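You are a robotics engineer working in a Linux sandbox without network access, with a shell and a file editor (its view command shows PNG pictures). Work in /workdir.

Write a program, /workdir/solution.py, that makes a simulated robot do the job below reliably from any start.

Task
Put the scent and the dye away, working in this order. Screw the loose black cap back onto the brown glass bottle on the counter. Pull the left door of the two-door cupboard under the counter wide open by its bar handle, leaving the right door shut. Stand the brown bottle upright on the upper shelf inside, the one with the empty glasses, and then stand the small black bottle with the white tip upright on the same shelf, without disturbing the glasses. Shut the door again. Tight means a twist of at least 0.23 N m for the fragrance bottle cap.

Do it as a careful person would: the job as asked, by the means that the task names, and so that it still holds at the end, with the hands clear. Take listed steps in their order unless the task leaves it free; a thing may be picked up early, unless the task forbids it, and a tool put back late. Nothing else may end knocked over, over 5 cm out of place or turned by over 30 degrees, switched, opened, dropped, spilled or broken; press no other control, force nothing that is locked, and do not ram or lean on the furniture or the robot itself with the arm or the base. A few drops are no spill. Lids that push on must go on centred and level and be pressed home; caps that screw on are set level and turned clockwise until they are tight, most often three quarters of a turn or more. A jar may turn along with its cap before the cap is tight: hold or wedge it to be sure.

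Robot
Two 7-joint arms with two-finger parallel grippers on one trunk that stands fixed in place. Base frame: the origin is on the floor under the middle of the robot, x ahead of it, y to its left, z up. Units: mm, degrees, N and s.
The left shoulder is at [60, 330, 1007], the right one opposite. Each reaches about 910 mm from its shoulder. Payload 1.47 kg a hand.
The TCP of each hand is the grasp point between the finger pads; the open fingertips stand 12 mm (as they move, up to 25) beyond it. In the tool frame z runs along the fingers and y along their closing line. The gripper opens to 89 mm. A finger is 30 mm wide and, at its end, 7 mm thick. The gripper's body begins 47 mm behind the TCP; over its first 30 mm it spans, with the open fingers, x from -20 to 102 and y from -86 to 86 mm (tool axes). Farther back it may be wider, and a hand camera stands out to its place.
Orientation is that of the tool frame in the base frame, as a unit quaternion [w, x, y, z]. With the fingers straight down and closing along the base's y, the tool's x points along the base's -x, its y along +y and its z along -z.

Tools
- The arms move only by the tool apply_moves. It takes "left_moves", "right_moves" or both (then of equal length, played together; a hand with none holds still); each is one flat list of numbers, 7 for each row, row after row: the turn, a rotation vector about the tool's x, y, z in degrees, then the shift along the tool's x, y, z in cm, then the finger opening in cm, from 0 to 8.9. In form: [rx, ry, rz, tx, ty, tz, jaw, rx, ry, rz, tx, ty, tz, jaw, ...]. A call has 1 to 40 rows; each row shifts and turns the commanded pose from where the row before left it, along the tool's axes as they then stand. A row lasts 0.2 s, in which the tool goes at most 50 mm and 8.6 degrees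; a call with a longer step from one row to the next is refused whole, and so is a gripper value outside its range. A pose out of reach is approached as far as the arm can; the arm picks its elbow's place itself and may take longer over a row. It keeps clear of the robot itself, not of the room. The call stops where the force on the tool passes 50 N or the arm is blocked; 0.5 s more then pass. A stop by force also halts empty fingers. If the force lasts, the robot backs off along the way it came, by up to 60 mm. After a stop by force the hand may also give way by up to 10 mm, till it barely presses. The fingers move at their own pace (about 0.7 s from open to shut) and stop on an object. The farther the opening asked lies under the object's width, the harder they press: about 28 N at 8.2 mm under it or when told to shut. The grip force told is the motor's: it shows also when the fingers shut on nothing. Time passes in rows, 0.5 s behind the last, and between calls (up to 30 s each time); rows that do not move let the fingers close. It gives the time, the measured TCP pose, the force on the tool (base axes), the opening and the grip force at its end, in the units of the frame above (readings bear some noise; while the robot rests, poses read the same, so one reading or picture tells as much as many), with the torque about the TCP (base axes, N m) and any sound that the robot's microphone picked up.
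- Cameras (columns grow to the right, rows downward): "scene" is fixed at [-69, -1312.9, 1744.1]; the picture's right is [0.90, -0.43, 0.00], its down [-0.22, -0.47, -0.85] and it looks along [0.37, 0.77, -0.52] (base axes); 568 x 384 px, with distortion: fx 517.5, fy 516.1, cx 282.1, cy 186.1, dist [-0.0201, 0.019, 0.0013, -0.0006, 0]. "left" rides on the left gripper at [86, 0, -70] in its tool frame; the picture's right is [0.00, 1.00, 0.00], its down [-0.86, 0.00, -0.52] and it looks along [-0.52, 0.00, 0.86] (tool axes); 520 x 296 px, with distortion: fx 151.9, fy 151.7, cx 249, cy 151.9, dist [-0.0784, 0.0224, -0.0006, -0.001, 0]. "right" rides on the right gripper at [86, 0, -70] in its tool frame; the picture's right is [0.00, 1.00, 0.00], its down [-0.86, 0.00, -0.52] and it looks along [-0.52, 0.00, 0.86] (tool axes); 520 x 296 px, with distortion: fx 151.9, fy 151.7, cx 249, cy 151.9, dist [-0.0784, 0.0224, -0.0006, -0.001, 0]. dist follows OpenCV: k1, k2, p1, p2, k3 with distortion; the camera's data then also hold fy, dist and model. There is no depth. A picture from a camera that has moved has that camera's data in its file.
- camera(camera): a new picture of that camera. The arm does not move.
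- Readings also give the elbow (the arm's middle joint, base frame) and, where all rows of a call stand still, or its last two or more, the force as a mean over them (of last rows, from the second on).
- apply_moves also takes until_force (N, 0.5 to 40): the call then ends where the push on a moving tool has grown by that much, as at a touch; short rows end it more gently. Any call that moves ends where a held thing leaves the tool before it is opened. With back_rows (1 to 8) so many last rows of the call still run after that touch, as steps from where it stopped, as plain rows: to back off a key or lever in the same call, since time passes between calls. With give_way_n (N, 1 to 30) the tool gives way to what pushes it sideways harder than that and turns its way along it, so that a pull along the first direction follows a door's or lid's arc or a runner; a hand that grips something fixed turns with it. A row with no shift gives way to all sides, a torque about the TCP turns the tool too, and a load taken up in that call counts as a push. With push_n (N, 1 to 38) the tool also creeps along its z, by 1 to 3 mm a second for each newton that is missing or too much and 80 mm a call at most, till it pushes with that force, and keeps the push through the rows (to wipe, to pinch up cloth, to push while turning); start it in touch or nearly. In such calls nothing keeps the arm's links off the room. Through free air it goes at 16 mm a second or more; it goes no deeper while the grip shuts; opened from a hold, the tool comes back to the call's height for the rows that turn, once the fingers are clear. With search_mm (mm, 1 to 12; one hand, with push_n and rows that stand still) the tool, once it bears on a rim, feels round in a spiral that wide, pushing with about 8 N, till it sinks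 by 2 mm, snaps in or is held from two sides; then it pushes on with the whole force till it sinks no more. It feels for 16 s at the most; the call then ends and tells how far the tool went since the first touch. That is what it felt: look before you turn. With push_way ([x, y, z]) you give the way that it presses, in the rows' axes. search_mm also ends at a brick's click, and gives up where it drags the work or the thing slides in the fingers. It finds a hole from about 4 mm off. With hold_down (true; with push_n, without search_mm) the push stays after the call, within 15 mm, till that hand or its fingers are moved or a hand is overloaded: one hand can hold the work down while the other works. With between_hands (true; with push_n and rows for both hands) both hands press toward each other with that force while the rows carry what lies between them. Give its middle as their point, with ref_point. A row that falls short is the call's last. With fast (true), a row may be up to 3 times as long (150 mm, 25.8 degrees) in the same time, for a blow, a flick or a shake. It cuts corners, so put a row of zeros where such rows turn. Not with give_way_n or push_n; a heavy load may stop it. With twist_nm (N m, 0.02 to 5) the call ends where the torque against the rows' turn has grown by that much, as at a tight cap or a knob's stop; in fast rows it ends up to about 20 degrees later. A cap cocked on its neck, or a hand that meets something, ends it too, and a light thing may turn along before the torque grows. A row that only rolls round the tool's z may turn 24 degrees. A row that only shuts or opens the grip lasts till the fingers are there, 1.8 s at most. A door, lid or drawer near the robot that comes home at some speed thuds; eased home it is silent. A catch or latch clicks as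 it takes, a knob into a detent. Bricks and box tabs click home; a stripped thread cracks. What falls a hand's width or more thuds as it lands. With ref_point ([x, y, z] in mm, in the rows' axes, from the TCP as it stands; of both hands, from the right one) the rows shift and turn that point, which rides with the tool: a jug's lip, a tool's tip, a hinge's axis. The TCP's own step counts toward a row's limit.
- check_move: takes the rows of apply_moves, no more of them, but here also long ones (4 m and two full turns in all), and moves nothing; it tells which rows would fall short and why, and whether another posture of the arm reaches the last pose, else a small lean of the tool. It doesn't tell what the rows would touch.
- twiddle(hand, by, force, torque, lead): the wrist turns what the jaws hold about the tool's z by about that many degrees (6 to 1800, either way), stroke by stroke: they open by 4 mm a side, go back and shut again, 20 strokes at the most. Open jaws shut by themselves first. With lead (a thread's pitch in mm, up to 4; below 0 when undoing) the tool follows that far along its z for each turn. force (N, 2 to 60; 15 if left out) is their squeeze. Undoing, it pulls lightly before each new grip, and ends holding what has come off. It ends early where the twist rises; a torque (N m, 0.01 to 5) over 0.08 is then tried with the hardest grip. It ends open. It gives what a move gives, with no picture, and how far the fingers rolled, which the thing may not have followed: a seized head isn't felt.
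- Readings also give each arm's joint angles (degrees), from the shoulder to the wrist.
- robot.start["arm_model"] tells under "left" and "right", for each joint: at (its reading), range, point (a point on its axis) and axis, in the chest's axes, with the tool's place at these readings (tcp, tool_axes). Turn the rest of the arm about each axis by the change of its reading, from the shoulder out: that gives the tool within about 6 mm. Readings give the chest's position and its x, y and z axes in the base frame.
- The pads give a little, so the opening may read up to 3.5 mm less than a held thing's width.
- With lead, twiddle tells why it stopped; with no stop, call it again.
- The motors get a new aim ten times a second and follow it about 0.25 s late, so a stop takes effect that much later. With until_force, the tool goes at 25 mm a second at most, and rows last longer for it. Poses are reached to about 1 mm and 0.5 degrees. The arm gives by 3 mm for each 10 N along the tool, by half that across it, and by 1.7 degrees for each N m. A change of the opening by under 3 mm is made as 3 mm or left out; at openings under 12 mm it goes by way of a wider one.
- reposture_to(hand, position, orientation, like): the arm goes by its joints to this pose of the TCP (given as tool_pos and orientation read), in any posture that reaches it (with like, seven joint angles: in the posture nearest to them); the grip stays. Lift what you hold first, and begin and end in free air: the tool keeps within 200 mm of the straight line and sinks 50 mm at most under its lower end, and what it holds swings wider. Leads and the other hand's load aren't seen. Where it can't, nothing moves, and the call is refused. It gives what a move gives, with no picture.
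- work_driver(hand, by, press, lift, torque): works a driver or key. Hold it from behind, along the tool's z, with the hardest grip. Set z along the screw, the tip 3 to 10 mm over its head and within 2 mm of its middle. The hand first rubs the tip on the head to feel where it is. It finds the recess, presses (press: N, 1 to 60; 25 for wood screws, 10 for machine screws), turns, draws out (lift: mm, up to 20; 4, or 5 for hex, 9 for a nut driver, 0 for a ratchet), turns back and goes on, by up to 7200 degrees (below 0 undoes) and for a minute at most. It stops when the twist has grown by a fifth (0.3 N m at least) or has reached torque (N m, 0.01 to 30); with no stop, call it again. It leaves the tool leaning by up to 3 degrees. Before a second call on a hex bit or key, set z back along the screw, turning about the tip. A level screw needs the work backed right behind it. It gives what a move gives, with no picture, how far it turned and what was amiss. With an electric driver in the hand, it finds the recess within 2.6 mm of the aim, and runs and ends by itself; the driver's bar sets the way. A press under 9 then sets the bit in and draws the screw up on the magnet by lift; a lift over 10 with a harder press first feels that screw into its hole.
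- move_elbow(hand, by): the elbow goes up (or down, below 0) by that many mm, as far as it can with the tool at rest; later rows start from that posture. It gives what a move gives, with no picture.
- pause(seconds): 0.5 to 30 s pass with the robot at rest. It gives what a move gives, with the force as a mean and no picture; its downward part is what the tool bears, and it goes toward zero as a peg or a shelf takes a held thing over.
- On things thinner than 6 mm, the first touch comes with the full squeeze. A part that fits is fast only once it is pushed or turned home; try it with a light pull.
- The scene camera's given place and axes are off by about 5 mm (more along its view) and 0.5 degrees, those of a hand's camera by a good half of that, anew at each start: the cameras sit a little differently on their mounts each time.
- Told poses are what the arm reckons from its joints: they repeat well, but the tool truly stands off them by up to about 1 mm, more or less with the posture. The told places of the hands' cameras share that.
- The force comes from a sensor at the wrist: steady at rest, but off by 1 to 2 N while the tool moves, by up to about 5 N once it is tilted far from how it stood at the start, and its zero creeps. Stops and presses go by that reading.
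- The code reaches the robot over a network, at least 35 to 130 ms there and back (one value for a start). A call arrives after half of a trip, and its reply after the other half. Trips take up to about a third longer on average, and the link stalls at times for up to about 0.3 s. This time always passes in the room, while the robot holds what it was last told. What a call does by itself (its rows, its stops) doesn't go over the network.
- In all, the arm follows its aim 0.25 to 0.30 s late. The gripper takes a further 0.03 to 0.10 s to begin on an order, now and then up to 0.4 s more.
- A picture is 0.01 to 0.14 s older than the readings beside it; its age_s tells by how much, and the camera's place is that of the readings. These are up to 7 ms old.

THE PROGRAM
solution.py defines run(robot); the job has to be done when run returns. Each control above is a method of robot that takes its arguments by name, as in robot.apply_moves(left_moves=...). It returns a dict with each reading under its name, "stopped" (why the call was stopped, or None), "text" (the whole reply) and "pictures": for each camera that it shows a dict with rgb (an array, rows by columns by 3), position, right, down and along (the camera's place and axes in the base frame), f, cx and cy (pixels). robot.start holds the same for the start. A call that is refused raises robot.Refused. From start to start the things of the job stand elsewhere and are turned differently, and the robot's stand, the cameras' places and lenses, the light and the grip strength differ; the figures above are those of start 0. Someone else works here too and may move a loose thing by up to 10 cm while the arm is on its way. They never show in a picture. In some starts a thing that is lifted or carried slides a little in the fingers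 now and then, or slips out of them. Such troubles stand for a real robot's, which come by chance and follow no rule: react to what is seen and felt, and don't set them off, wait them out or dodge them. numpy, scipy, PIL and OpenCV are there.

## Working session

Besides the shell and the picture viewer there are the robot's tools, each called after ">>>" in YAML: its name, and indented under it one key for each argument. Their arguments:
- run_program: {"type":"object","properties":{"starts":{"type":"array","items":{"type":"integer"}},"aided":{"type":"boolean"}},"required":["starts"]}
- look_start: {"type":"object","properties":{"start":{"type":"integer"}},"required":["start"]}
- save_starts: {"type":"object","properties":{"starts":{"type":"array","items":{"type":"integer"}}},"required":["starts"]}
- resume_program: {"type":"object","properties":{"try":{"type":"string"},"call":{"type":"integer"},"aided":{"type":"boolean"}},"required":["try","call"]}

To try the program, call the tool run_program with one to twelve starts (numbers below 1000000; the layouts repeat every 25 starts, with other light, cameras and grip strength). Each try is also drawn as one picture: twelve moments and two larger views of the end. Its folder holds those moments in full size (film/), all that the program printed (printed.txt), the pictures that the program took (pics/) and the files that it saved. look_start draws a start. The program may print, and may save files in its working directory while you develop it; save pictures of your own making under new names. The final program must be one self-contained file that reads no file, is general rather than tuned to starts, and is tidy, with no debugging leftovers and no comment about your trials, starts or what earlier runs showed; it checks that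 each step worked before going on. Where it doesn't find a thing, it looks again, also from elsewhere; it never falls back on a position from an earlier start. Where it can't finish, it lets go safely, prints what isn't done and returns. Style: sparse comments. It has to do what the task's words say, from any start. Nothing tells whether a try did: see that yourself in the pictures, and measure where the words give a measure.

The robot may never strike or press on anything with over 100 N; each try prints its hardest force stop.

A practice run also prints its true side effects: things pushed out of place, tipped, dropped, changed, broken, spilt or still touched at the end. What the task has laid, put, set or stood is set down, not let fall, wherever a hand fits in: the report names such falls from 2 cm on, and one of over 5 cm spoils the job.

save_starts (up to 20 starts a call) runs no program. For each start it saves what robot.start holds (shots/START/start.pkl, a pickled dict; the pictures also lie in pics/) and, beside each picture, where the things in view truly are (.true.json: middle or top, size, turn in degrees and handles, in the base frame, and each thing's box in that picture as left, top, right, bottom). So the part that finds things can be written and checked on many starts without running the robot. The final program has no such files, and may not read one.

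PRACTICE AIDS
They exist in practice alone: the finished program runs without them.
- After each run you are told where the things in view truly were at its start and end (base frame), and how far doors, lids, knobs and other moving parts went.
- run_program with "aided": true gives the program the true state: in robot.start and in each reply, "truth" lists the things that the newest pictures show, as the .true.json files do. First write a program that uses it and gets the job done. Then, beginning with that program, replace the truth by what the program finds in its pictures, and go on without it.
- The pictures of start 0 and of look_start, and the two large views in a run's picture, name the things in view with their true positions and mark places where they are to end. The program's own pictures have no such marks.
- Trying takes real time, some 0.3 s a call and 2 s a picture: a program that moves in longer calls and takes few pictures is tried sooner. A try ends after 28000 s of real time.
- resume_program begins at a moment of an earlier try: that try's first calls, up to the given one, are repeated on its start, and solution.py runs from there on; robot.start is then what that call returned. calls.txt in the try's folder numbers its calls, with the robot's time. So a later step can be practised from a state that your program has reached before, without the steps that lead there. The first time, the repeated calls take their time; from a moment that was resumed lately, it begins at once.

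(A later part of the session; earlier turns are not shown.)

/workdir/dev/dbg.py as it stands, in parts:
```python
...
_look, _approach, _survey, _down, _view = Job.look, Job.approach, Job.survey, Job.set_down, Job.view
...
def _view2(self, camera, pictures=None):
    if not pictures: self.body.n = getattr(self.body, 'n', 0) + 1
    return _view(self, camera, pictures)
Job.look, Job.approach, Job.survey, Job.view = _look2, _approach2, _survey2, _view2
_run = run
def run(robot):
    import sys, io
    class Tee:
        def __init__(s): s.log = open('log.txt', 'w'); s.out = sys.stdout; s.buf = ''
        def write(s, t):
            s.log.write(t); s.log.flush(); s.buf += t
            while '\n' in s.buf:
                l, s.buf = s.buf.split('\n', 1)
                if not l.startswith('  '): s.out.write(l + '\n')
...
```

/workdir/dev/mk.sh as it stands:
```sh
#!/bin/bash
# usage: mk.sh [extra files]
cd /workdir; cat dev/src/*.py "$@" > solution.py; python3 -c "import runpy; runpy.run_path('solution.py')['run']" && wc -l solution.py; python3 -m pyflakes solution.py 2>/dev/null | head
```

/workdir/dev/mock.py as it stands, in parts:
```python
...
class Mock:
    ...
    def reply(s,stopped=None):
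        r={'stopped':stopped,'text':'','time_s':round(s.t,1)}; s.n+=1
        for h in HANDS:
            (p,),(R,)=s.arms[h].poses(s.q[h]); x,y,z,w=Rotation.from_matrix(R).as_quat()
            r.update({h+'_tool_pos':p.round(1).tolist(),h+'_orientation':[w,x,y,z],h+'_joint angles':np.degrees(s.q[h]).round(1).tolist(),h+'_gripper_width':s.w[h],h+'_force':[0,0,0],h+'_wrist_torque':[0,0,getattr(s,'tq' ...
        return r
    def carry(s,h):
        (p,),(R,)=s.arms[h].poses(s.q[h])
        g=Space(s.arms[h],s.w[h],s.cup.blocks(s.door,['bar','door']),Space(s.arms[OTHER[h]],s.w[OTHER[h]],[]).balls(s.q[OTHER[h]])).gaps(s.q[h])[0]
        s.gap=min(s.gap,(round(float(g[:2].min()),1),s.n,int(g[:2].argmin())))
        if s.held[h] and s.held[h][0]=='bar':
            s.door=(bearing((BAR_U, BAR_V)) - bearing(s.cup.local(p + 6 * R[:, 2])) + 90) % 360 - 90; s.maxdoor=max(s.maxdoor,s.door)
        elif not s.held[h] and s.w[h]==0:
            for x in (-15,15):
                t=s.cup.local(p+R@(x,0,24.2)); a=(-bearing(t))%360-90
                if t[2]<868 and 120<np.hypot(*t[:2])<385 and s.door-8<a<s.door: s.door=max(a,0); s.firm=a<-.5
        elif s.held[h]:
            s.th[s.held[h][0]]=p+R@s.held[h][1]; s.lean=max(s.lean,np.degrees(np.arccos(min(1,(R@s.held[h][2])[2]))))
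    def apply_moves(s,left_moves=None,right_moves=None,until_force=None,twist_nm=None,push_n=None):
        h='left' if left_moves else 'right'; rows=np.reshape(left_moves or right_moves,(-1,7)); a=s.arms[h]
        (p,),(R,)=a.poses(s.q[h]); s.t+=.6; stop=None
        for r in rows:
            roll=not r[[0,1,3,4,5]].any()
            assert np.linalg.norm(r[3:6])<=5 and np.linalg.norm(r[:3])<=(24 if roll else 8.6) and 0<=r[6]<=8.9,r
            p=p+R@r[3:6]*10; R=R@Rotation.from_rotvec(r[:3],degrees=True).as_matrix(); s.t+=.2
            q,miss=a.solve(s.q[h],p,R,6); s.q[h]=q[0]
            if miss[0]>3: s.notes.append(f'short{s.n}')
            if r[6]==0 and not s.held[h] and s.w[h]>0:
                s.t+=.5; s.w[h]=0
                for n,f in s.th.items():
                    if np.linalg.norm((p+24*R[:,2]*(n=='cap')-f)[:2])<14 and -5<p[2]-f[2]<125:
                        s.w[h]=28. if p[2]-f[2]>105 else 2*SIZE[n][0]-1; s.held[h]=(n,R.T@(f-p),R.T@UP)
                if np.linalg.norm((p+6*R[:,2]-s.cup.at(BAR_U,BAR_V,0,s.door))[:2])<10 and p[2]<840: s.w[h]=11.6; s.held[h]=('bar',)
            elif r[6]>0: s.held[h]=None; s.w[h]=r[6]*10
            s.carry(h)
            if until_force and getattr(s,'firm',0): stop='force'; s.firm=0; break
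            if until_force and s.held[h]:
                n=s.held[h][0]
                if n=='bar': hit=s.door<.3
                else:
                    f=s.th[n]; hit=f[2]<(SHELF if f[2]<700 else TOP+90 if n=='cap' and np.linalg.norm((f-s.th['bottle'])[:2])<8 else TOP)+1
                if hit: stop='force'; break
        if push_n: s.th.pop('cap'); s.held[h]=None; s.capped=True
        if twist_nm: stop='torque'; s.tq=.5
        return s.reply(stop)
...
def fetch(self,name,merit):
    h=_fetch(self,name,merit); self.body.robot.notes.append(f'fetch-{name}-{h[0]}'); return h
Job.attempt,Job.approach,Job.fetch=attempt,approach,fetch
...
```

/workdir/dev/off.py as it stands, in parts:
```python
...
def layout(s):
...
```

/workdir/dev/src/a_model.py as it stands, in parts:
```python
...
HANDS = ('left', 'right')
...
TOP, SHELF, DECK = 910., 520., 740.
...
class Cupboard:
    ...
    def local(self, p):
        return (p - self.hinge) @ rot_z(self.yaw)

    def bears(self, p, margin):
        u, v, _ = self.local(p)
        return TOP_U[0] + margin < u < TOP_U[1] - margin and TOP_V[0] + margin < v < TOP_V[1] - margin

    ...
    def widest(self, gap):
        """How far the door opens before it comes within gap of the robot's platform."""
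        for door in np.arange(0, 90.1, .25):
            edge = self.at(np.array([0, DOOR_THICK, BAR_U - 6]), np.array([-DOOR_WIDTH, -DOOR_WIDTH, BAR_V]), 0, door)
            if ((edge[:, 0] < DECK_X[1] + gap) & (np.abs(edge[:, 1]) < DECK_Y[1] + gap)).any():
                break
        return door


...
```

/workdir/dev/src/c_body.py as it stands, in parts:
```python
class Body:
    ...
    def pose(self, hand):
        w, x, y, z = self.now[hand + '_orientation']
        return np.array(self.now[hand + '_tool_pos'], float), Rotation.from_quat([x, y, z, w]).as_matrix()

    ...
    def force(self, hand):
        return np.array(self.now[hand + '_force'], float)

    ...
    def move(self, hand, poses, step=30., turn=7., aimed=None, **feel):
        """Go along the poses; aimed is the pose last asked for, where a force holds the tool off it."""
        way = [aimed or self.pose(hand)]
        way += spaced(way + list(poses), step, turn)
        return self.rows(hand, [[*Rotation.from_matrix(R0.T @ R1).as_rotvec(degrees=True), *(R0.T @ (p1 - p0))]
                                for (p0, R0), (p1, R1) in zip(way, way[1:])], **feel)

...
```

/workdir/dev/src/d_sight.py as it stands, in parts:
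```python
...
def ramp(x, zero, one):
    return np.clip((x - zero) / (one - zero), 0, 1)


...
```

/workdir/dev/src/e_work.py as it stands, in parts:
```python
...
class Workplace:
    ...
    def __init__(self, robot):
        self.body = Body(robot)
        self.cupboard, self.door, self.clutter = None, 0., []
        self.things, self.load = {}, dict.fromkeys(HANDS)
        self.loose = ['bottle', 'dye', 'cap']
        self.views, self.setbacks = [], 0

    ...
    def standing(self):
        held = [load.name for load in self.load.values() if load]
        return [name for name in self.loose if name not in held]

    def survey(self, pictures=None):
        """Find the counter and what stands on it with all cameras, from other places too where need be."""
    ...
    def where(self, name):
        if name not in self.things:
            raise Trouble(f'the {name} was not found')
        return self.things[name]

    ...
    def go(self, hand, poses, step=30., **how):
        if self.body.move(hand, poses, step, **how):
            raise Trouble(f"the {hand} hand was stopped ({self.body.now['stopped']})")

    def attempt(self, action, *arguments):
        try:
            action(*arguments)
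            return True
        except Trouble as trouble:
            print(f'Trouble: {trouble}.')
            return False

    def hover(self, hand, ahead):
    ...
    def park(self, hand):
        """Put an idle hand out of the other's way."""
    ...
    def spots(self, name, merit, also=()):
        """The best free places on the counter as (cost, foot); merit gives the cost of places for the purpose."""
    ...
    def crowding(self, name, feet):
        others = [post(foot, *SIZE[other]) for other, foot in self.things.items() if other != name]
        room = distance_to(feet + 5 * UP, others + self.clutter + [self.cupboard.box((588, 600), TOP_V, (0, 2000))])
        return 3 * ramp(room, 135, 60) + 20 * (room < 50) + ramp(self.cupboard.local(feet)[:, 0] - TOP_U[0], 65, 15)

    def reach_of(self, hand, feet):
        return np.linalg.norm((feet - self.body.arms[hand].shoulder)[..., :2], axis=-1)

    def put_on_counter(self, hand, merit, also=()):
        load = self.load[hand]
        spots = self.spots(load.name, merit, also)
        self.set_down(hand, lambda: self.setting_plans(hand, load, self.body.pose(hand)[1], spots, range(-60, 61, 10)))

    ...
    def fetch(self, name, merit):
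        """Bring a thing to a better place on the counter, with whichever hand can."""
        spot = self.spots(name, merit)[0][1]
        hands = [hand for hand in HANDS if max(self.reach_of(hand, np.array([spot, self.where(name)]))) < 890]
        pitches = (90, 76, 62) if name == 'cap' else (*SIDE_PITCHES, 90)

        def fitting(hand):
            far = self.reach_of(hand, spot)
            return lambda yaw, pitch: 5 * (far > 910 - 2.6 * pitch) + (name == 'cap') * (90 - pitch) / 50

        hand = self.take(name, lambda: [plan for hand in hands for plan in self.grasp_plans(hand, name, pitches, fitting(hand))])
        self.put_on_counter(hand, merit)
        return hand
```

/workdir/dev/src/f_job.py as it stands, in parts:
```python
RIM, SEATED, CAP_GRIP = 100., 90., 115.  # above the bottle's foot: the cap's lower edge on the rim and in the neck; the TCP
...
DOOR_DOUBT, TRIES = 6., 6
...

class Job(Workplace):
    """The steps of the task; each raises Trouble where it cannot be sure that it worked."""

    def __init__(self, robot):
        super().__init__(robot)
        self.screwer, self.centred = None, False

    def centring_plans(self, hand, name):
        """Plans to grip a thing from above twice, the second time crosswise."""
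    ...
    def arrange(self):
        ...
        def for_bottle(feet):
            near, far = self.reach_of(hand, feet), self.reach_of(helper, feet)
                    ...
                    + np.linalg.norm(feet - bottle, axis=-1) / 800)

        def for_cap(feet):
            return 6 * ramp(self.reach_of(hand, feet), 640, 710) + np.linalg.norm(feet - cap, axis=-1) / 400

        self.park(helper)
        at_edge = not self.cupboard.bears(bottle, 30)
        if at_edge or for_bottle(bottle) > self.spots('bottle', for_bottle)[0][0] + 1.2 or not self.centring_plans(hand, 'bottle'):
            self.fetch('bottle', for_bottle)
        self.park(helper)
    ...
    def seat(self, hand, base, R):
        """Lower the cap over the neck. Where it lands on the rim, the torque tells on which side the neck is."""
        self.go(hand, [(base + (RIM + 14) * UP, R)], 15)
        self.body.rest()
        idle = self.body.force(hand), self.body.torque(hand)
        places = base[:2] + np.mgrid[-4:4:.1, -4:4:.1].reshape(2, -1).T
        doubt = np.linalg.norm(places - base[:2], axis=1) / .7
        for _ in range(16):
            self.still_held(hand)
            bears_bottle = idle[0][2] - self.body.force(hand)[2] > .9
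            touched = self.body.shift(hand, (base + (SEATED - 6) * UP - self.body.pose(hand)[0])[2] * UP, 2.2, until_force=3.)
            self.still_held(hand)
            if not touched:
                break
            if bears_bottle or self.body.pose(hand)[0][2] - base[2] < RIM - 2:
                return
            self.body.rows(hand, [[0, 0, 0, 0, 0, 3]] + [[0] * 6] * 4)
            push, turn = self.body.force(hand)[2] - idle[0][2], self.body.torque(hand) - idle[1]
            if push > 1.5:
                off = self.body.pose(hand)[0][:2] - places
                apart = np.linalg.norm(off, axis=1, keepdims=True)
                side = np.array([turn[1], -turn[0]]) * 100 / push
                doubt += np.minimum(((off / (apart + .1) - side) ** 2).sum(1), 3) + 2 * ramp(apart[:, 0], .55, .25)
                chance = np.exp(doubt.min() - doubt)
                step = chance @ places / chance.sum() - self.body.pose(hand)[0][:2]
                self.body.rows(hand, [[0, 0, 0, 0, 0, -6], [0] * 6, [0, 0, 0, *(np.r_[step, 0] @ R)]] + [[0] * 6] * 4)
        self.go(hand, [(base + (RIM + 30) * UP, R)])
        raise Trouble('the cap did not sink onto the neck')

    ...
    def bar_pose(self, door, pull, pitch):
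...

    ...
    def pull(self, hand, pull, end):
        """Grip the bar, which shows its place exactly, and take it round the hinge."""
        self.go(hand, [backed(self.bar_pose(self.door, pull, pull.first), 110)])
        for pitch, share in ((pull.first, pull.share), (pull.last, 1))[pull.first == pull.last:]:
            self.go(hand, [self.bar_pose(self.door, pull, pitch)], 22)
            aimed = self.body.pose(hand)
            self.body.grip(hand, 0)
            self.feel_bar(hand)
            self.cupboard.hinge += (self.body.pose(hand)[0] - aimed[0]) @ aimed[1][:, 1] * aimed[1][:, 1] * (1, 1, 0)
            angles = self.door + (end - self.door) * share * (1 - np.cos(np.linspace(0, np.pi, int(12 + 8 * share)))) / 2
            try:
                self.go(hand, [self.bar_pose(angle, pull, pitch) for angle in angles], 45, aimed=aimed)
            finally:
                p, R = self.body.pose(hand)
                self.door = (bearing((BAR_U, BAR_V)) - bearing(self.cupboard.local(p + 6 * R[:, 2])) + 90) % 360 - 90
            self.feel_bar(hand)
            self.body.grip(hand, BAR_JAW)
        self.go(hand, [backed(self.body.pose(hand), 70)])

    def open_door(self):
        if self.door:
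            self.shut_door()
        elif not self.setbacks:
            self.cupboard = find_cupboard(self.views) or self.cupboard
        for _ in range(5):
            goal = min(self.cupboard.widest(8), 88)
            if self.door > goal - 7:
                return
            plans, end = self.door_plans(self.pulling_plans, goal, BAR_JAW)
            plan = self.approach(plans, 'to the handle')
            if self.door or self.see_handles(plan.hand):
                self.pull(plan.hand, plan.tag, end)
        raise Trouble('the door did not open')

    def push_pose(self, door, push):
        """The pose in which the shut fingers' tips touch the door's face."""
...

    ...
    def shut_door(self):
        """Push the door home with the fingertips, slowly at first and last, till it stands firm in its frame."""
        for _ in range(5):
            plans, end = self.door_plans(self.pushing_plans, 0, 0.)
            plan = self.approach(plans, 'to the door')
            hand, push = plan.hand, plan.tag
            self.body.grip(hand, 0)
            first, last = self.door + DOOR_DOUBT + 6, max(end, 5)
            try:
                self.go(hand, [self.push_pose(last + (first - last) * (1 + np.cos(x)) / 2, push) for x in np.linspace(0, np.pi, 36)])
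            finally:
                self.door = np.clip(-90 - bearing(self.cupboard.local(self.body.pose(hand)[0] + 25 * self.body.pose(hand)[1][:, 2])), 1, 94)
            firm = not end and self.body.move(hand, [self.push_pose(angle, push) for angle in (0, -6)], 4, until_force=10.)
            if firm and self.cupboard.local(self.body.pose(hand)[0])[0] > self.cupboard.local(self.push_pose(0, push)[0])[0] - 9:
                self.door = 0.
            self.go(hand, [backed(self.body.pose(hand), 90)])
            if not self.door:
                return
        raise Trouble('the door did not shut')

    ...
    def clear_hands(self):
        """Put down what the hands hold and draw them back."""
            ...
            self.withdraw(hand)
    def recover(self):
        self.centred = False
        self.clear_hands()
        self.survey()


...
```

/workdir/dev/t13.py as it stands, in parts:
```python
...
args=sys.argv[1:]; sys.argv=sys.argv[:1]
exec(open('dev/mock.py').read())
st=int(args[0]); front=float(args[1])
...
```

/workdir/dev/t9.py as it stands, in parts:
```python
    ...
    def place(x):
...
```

```bash
cd /workdir; python3 - <<'EOF'
import re
p='dev/src/f_job.py'; s=open(p).read()
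s=s.replace('''        """Lower the cap over the neck. Where it lands on the rim, the torque tells on which side the neck is."""''',
'''        """Lower the cap till a light pull finds it in the neck. On the rim, the torque tells on which side the neck is."""''')
s=s.replace("self.body.force(hand)[2] > .9\n","self.body.force(hand)[2] > .7\n")
s=s.replace("if bears_bottle or self.body.pose(hand)[0][2] - base[2] < RIM - 2:","if bears_bottle:")
s=s.replace('''            angles = self.door + (end - self.door) * share * (1 - np.cos(np.linspace(0, np.pi, int(12 + 8 * share)))) / 2
            try:
                self.go(hand, [self.bar_pose(angle, pull, pitch) for angle in angles], 45, aimed=aimed)
''','''            last = self.door + (end - self.door) * share
            free = min(last, self.cupboard.widest(8))
            try:
                self.go(hand, [self.bar_pose(angle, pull, pitch) for angle in eased(self.door, free, int(12 + 8 * share))],
                        45, aimed=aimed)
                if free < last:
                    self.body.move(hand, [self.bar_pose(last, pull, pitch)], 3, until_force=4.)
''')
s=s.replace("goal = min(self.cupboard.widest(8), 88)","goal = min(self.cupboard.widest(-4), 88)")
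s=s.replace('''            first, last = self.door + DOOR_DOUBT + 6, max(end, 5)
            try:
                self.go(hand, [self.push_pose(last + (first - last) * (1 + np.cos(x)) / 2, push) for x in np.linspace(0, np.pi, 36)])
''','''            try:
                self.go(hand, [self.push_pose(angle, push) for angle in eased(self.door + DOOR_DOUBT + 6, max(end, 5), 36)])
''')
s=s.replace('''class Job(Workplace):''','''def eased(first, last, count):
    return first + (last - first) * (1 - np.cos(np.linspace(0, np.pi, count))) / 2


class Job(Workplace):''')
open(p,'w').write(s)
p='dev/src/a_model.py'; s=open(p).read()
s=s.replace("for door in np.arange(0, 90.1, .25):","for door in np.arange(0, 94.1, .25):")
open(p,'w').write(s)
p='dev/mock.py'; s=open(p).read()
s=s.replace("h+'_force':[0,0,0]","h+'_force':[0,0,s.fz(h)]")
s=s.replace("    def carry(s,h):","""    def fz(s,h):
        if not(s.held[h] and s.held[h][0]=='cap' and np.linalg.norm((s.th['cap']-s.th['bottle'])[:2])<8): return 0
        z=s.th['cap'][2]-TOP-90
        if z<1.1: s.seated=True
        return 4 if z<-1.5 else -1.3 if z>1.5 and getattr(s,'seated',0) else 0
    def carry(s,h):""")
s=s.replace("if n=='bar': hit=s.door<.3","if n=='bar': hit=s.door>s.cup.widest(-1)")
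open(p,'w').write(s)
EOF
cat dev/off.py | head -30; export OMP_NUM_THREADS=1 OPENBLAS_NUM_THREADS=1; (python3 dev/mock.py 6 7 10 0 2 > /tmp/ma.txt 2>&1 &) ; python3 dev/mock.py 19 20 13 23 11 > /tmp/mb.txt 2>&1; cat /tmp/ma.txt /tmp/mb.txt
```

```text
import pickle, json, time, sys, glob
for f in sorted(glob.glob('dev/src/[a-z]_*.py')): exec(open(f).read())
np.set_printoptions(precision=1,suppress=True,linewidth=200)
def layout(s):
    d=pickle.load(open(f'shots/{s}/start.pkl','rb')); T={}
    for c in ['scene','right','left']:
        for t in json.load(open(f'shots/{s}/pics/000_{c}.true.json'))['things']: T.setdefault(t['name'],t)
    door=T['left wax counter cupboard door']; piv=np.array(door['pivot']); h=np.array(door['handles'][0])
    yaw=round((bearing(h-piv)-bearing([BAR_U,BAR_V])+180)%360-180)
    cup=Cupboard(piv[0],piv[1],yaw)
    th={'bottle':np.r_[T['lemon fragrance bottle']['centre'][:2],TOP],'dye':np.r_[T['dye bottle']['centre'][:2],TOP],'cap':cup.at(87,-399,TOP)}
    arms={h:Arm(d['arm_model'][h],np.array(d['chest position'])) for h in HANDS}
    return d,cup,th,arms

def start_views(d,arms):
    balls=np.vstack([Space(arms[h],d[h+'_gripper_width'],[]).balls(np.radians(d[h+'_joint angles'])) for h in HANDS])
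    for h in HANDS:
        p,R=arms[h].poses(np.radians(d[h+'_joint angles'])); balls=np.vstack([balls]+[[*(p[0]+R[0]@(0,y,-64)),24] for y in range(-40,41,10)])
    return [View(d['pictures'][c],balls) for c in ('scene','left','right')]

from PIL import Image
CAM_AXES=np.array([[0,1,0],[-.856,0,-.517],[-.517,0,.856]])
def runview(path,jaw=76):
    d=json.load(open(path+'.json')); d['rgb']=np.array(Image.open(path+'.png').convert('RGB'))
    if 'scene' in path: return View(d,[])
    A=np.array([d['right'],d['down'],d['along']]); R=A.T@CAM_AXES; p=np.array(d['position'])-R@(86,0,-70)
    own=np.vstack([np.array(PALM)+(0,0,0,3),finger_balls(jaw),[(0,y,-64,24) for y in range(-40,41,10)]])
    return View(d,np.c_[p+own[:,:3]@R.T,own[:,3]])
6 Trouble: no way was found to the cap. Trouble: no way was found to the cap. Trouble: no way was found to the cap. Trouble: no way was found to the cap. Trouble: no way was found to the cap. Trouble: no way was found to the cap. Not done: setting the cap on, tightening the cap, opening the door, shelving the brown bottle, shelving the dye, shutting the door.  sim 3 calls 1 rep 0 pics 0 door 0/0 gap (74.7, 0, 0) lean 0 cpu 10 [0] [3] [0] [0] [0] [0] [0] [0] [0] [0] [0] [0] [0]
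7 Done.  sim 242 calls 121 rep 12 pics 26 door 71/0 gap (3.3, 103, 0) lean 0 cpu 62 [0] fetch-bottle-r [67] [28] [49] [21] to the dye:4.7 [40] [36]
10 Done.  sim 206 calls 103 rep 4 pics 26 door 71/0 gap (2.3, 44, 1) lean 0 cpu 58 [0] fetch-bottle-r [66] [27] [31] [22] [41] [19]
0 Done.  sim 233 calls 116 rep 8 pics 31 door 88/0 gap (9.8, 47, 1) lean 0 cpu 66 [0] fetch-bottle-r [69] [37] [48] [22] [22] [34]
2 Done.  sim 189 calls 93 rep 4 pics 19 door 88/0 gap (4.8, 89, 1) lean 0 cpu 65 [0] [48] [27] [47] [23] [23] [21]
19 Trouble: no way was found to the cap. Trouble: no way was found to the cap. Trouble: no way was found to the cap. Done.  sim 296 calls 166 rep 6 pics 33 door 88/0 gap (2.3, 117, 1) lean 0 cpu 84 [0] to set the bottle down:4.4 fetch-bottle-r fetch-cap-r [57] [0] fetch-cap-r [23] [0] fetch-cap-r [23] [0] fetch-cap-r [73] [27] [29] [23] [21] [20]
20 Done.  sim 241 calls 126 rep 11 pics 27 door 88/0 gap (7.4, 92, 0) lean 0 cpu 65 [0] fetch-bottle-r fetch-cap-r [78] [29] [49] [23] [42] [20]
13 Done.  sim 206 calls 104 rep 5 pics 26 door 71/0 gap (2.3, 44, 1) lean 0 cpu 62 [0] fetch-bottle-r [65] [26] [48] [22] [23] [21]
23 Done.  sim 200 calls 99 rep 2 pics 26 door 71/0 gap (2.3, 44, 1) lean 0 cpu 63 [0] fetch-bottle-r [67] [25] [41] [26] [22] [20]
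11 Done.  sim 221 calls 115 rep 10 pics 26 door 88/0 gap (2.3, 45, 1) lean 0 cpu 54 [0] fetch-bottle-l [71] [26] [46] [36] [22] [20]
```

```bash
cd /workdir; export OMP_NUM_THREADS=1 OPENBLAS_NUM_THREADS=1; cat > /tmp/g.py <<'EOF'
exec(open('dev/off.py').read())
for s in range(25):
    d,cup,th,arms=layout(s)
    print(s,cup.hinge[:2],cup.yaw,{n:(cup.local(f)[:2].round().tolist(),[int(np.linalg.norm((f-arms[h].shoulder)[:2])) for h in HANDS]) for n,f in th.items()})
EOF
python3 /tmp/g.py; V=1 python3 dev/mock.py 19 | cut -c1-170 | head -30
```

```text
0 [573. 129.] 0 {'bottle': ([169.0, -285.0], [837, 703]), 'dye': ([32.0, -149.0], [647, 626]), 'cap': ([87.0, -399.0], [848, 602])}
1 [623. 179.] 0 {'bottle': ([160.0, -256.0], [829, 766]), 'dye': ([87.0, -116.0], [702, 759]), 'cap': ([87.0, -399.0], [851, 659])}
2 [573. 229.] 0 {'bottle': ([-8.0, -180.0], [578, 631]), 'dye': ([144.0, -149.0], [703, 774]), 'cap': ([87.0, -399.0], [781, 621])}
3 [623. 279.] 0 {'bottle': ([176.0, -404.0], [867, 767]), 'dye': ([135.0, -149.0], [726, 836]), 'cap': ([87.0, -399.0], [790, 683])}
4 [573. 229.] 0 {'bottle': ([48.0, -309.0], [694, 614]), 'dye': ([143.0, -149.0], [701, 773]), 'cap': ([87.0, -399.0], [780, 620])}
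5 [455. 568.] 45 {'bottle': ([231.0, -249.0], [767, 1149]), 'dye': ([211.0, -150.0], [708, 1143]), 'cap': ([87.0, -399.0], [738, 1002])}
6 [623. 179.] 0 {'bottle': ([22.0, -419.0], [816, 591]), 'dye': ([87.0, -342.0], [815, 671]), 'cap': ([87.0, -399.0], [851, 659])}
7 [523. 179.] 0 {'bottle': ([278.0, -125.0], [790, 834]), 'dye': ([87.0, -48.0], [584, 717]), 'cap': ([87.0, -399.0], [777, 560])}
8 [623. 129.] 0 {'bottle': ([212.0, -63.0], [818, 870]), 'dye': ([124.0, -149.0], [771, 753]), 'cap': ([87.0, -399.0], [884, 652])}
9 [573. 229.] 0 {'bottle': ([149.0, -355.0], [803, 692]), 'dye': ([38.0, -149.0], [605, 686]), 'cap': ([87.0, -399.0], [780, 620])}
10 [523. 279.] 0 {'bottle': ([345.0, -293.0], [878, 867]), 'dye': ([87.0, -196.0], [602, 687]), 'cap': ([87.0, -399.0], [710, 588])}
11 [573. 129.] 0 {'bottle': ([218.0, -266.0], [867, 756]), 'dye': ([87.0, 37.0], [621, 778]), 'cap': ([87.0, -399.0], [848, 603])}
12 [623. 179.] 0 {'bottle': ([28.0, -521.0], [894, 591]), 'dye': ([87.0, -211.0], [744, 715]), 'cap': ([87.0, -399.0], [851, 659])}
13 [523. 179.] 0 {'bottle': ([139.0, -220.0], [707, 667]), 'dye': ([156.0, -149.0], [687, 715]), 'cap': ([87.0, -399.0], [777, 560])}
14 [623. 179.] 0 {'bottle': ([286.0, -45.0], [871, 967]), 'dye': ([87.0, -49.0], [680, 796]), 'cap': ([87.0, -399.0], [851, 659])}
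15 [623. 179.] 0 {'bottle': ([53.0, -535.0], [921, 616]), 'dye': ([87.0, -203.0], [740, 718]), 'cap': ([87.0, -399.0], [851, 659])}
16 [623. 229.] 0 {'bottle': ([258.0, -254.0], [894, 875]), 'dye': ([56.0, -149.0], [667, 742]), 'cap': ([87.0, -399.0], [819, 669])}
17 [ 638. -384.] -45 {'bottle': ([190.0, -431.0], [1223, 639]), 'dye': ([206.0, -150.0], [1146, 689]), 'cap': ([87.0, -399.0], [1116, 534])}
18 [623. 229.] 0 {'bottle': ([113.0, -335.0], [804, 712]), 'dye': ([136.0, -149.0], [742, 810]), 'cap': ([87.0, -399.0], [820, 669])}
19 [673. 229.] 0 {'bottle': ([45.0, -468.0], [869, 664]), 'dye': ([87.0, -190.0], [757, 791]), 'cap': ([87.0, -399.0], [860, 717])}
20 [623. 179.] 0 {'bottle': ([23.0, -223.0], [695, 651]), 'dye': ([0.0, -149.0], [637, 668]), 'cap': ([87.0, -399.0], [851, 659])}
21 [573. 329.] 0 {'bottle': ([74.0, -203.0], [621, 743]), 'dye': ([136.0, -149.0], [666, 825]), 'cap': ([87.0, -399.0], [721, 653])}
22 [573. 129.] 0 {'bottle': ([83.0, -213.0], [725, 644]), 'dye': ([-20.0, -149.0], [604, 582]), 'cap': ([87.0, -399.0], [848, 603])}
23 [523. 279.] 0 {'bottle': ([332.0, -348.0], [889, 836]), 'dye': ([87.0, -193.0], [601, 689]), 'cap': ([87.0, -399.0], [710, 588])}
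24 [623. 179.] 0 {'bottle': ([78.0, -262.0], [762, 686]), 'dye': ([26.0, -149.0], [661, 690]), 'cap': ([87.0, -399.0], [851, 659])}
   left to park the left hand n294 cost 0.3 lead True dt 2 tag  q [  47.  -39.  -26.   96.  -18.  118. -122.] #1
   right to the bottle n521 cost 1.3 lead True dt 6 tag [18. 20.] q [104. -43. -77. 134.  46. -34. -78.] #2
   right to set the bottle down n322 cost 4.4 lead True dt 1 tag [ 678. -301.  910.] q [119. -59. -95. 132.  29. -53. -75.] #7
   right to the cap n243 cost 2.7 lead False dt 15 tag [ 3. 62.] q [ 64.  31. -65.  86.  32.  53.  -6.] #17
   right to set the cap down n327 cost 2.0 lead True dt 2 tag [ 678. -141.  910.] q [ 57.  22. -48. 106.  41.  38. -46.] #21
   right to the bottle n220 cost 1.5 lead True dt 2 tag 90 q [ 25.  42. -51.  47.  32. 101. -40.] #26
Trouble: no way was found to the cap.
   right to the cap n519 cost 1.3 lead True dt 2 tag [-43.  76.] q [ 61.  46. -72.  61.  34.  89.  46.] #34
   right to set the cap down n305 cost 1.8 lead True dt 1 tag [ 678. -141.  910.] q [ 63.  53. -71.  73.  39.  77.  52.] #38
   right to the bottle n231 cost 1.3 lead True dt 2 tag -90 q [ 30.  48. -69.  46.  46. 105.  75.] #43
Trouble: no way was found to the cap.
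   right to the cap n515 cost 1.3 lead True dt 1 tag [17. 76.] q [ 62.  29. -62.  80.  29.  72. -16.] #51
   right to set the cap down n334 cost 1.7 lead True dt 1 tag [ 678. -141.  910.] q [ 58.  34. -54.  89.  37.  60. -32.] #55
   right to the bottle n228 cost 1.6 lead True dt 2 tag -90 q [ 25.  41. -49.  48.  30. 100. -70.] #60
Trouble: no way was found to the cap.
   right to the cap n513 cost 1.4 lead True dt 3 tag [67. 76.] q [ 39.  31. -44.  67.  34.  84. -68.] #68
   right to set the cap down n281 cost 2.3 lead True dt 4 tag [ 678. -461.  910.] q [  12.   39.  -45.   74.   41.   80. -102.] #72
   right to the bottle n239 cost 1.3 lead True dt 2 tag 90 q [ 26.  42. -52.  48.  33. 101. -40.] #77
   right to the cap n229 cost 2.3 lead False dt 13 tag 90 q [ -7.  39. -10.  43.   6.  98. -14.] #93
   right to the neck n132 cost 0.5 lead True dt 1 tag 248.0 q [ 16.  34. -24.  55.  13.  93.  87.] #101
   right to the cap n23 cost 1.7 lead True dt 6 tag  q [ 11.  34. -15.  53.   9.  94.  29.] #115
   left to hold the bottle n22 cost 2.1 lead True dt 5 tag [-66.  13.  42.] q [  62.   22.  -31.   96.  114.   38. -114.] #117
   left to park the left hand n333 cost 0.5 lead True dt 5 tag  q [  50.  -39.  -26.   96.  -19.  119. -121.] #128
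   right to the handle n65 cost 1.7 lead True dt 5 tag [  0.   1.   0.  33.  88. 819.   0.] q [  37.    5.   -9.  138. -123.   28.  144.] #129
   right to the bottle n311 cost 2.1 lead True dt 5 tag [-37.  20.] q [ 36.  -2. -12. 124. -86.  56. 115.] #140
   right to set the bottle down n68 cost 2.1 lead True dt 5 tag [748. -46. 520.] q [  50.   73.   -2.   85. -103.   62.  158.] #145
   right to the dye n242 cost 3.7 lead True dt 4 tag [-12.  28.] q [ 41.  29.   0.  80. -70.  49.  93.] #151
   right to set the dye down n16 cost 2.9 lead True dt 5 tag [748.  34. 520.] q [  45.   68.   -0.   91. -124.   48.  161.] #156
   right to the door n154 cost 1.8 lead True dt 7 tag [ -30.    0.  180.   88.   15. -290.] q [ 56.  66.  21.  36. -20.  82. -42.] #162
Done.
```

```bash
cd /workdir; python3 - <<'EOF'
p='dev/src/f_job.py'; s=open(p).read()
s=s.replace('''            return 6 * ramp(self.reach_of(hand, feet), 640, 710) + np.linalg.norm(feet - cap, axis=-1) / 400

        self.park(helper)
        at_edge = not self.cupboard.bears(bottle, 30)
        if at_edge or for_bottle(bottle) > self.spots('bottle', for_bottle)[0][0] + 1.2 or not self.centring_plans(hand, 'bottle'):
''','''            return 6 * ramp(self.reach_of(hand, feet), 615, 680) + np.linalg.norm(feet - cap, axis=-1) / 400

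        self.park(helper)
        gain = for_bottle(bottle) + self.crowding('bottle', bottle[None])[0] - self.spots('bottle', for_bottle)[0][0]
        if gain > 1.5 or not self.cupboard.bears(bottle, 30) or not self.centring_plans(hand, 'bottle'):
''')
s=s.replace('''        self.clear_hands()
        self.survey()
''','''        stuck = isinstance(self.trouble, NoWay)
        self.clear_hands()
        self.survey()
        if stuck:
            self.make_room()
''')
open(p,'w').write(s)
p='dev/src/e_work.py'; s=open(p).read()
s=s.replace("self.views, self.setbacks = [], 0","self.views, self.setbacks, self.trouble = [], 0, None")
s=s.replace('''            print(f'Trouble: {trouble}.')
''','''            print(f'Trouble: {trouble}.')
            self.trouble = trouble
''')
s=s.replace('''        spot = self.spots(name, merit)[0][1]
        hands''','''        old = self.where(name)

        def elsewhere(feet):
            return merit(feet) + 2 * (np.linalg.norm(feet - old, axis=-1) < 25)

        spot = self.spots(name, elsewhere)[0][1]
        hands''')
s=s.replace("np.array([spot, self.where(name)])","np.array([spot, old])")
s=s.replace('''        self.put_on_counter(hand, merit)
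        return hand
''','''        self.put_on_counter(hand, elsewhere)

    def make_room(self):
        """Move one of the things that stand close together to a free place."""
        for name in (name for name in ('dye', 'bottle', 'cap') if name in self.standing() and name in self.things):
            foot = self.things[name]

            def merit(feet):
                reach = np.min([self.reach_of(hand, feet) for hand in HANDS], 0)
                return np.linalg.norm(feet - foot, axis=-1) / 400 + 6 * ramp(reach, 640, 720)

            if any(0 < np.linalg.norm(other - foot) < 125 for other in self.things.values()):
                if self.attempt(self.fetch, name, merit):
                    break
                self.clear_hands()
''')
open(p,'w').write(s)
p='dev/mock.py'; s=open(p).read()
s=s.replace("h=_fetch(self,name,merit); self.body.robot.notes.append(f'fetch-{name}-{h[0]}'); return h","_fetch(self,name,merit); self.body.robot.notes.append(f'fetch-{name}')")
open(p,'w').write(s)
EOF
export OMP_NUM_THREADS=1 OPENBLAS_NUM_THREADS=1; (python3 dev/mock.py 6 3 4 9 12 14 > /tmp/ma.txt 2>&1 &) ; python3 dev/mock.py 19 15 16 18 21 22 24 > /tmp/mb.txt 2>&1; cat /tmp/ma.txt /tmp/mb.txt
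```

```text
6 Done.  sim 258 calls 130 rep 12 pics 27 door 88/0 gap (5.3, 66, 1) lean 0 cpu 55 [0] fetch-bottle fetch-cap [106] [28] [49] [22] [32] [20]
3 Done.  sim 203 calls 103 rep 0 pics 27 door 88/0 gap (2.3, 101, 1) lean 0 cpu 52 [0] fetch-bottle fetch-cap [80] [28] [28] [22] [21] [22]
4 Done.  sim 207 calls 105 rep 6 pics 26 door 88/0 gap (5.3, 44, 1) lean 0 cpu 50 [0] fetch-bottle [65] [28] [48] [22] [23] [21]
9 Done.  sim 199 calls 96 rep 1 pics 26 door 88/0 gap (5.4, 44, 1) lean 0 cpu 45 [0] fetch-bottle [66] [27] [39] [24] [21] [21]
12 Done.  sim 199 calls 94 rep 0 pics 20 door 88/0 gap (2.3, 43, 1) lean 0 cpu 44 [0] fetch-cap [65] [27] [39] [25] [22] [21]
14 Done.  sim 245 calls 124 rep 10 pics 27 door 88/0 gap (5.3, 54, 1) lean 0 cpu 48 [0] fetch-bottle fetch-cap [91] [28] [46] [37] [22] [21]
19 Done.  sim 236 calls 121 rep 9 pics 27 door 88/0 gap (2.3, 58, 1) lean 0 cpu 52 [0] to set the bottle down:4.4 fetch-bottle fetch-cap [93] [27] [50] [23] [22] [20]
15 Done.  sim 193 calls 98 rep 0 pics 25 door 88/0 gap (5.4, 46, 1) lean 0 cpu 54 [0] fetch-cap [64] [33] [29] [24] [22] [20]
16 Done.  sim 224 calls 114 rep 5 pics 27 door 88/0 gap (5.3, 53, 1) lean 0 cpu 52 [0] fetch-bottle fetch-cap [80] [28] [52] [23] [21] [20]
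18 Done.  sim 232 calls 119 rep 8 pics 27 door 88/0 gap (12.2, 116, 1) lean 0 cpu 46 [0] fetch-bottle fetch-cap [78] [41] [47] [22] [23] [20]
21 Done.  sim 224 calls 114 rep 5 pics 27 door 88/0 gap (2.3, 53, 1) lean 0 cpu 52 [0] fetch-bottle fetch-cap [78] [25] [49] [26] [23] [22]
22 Done.  sim 225 calls 110 rep 6 pics 26 door 88/0 gap (1.2, 102, 1) lean 0 cpu 53 [0] fetch-bottle [66] [25] [54] [22] [20] [38]
24 Done.  sim 248 calls 129 rep 12 pics 27 door 88/0 gap (12.2, 126, 1) lean 0 cpu 49 [0] fetch-bottle fetch-cap [79] [28] [48] [31] [41] [21]
```

```bash
cd /workdir; python3 - <<'EOF'
p='dev/dbg.py'; s=open(p).read()
s=s.replace('''    if not pictures: self.body.n = getattr(self.body, 'n', 0) + 1
    return _view(self, camera, pictures)
''','''    if not pictures:
        self.body.n = getattr(self.body, 'n', 0) + 1
        r = self.body.robot.camera(camera=camera); pictures = r['pictures']
        short = {'lemon fragrance bottle': 'B', 'fragrance bottle cap': 'C', 'dye bottle': 'D'}
        if 'truth' in r: print('    true', camera[0], *[f"{short[t['name']]}{[int(x) for x in t['centre']]}/{t.get('tilt')}" for t in r['truth'] if t['name'] in short])
    return _view(self, camera, pictures)
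''')
open(p,'w').write(s)
EOF
dev/mk.sh dev/dbg.py
```

```text
1886 solution.py
```

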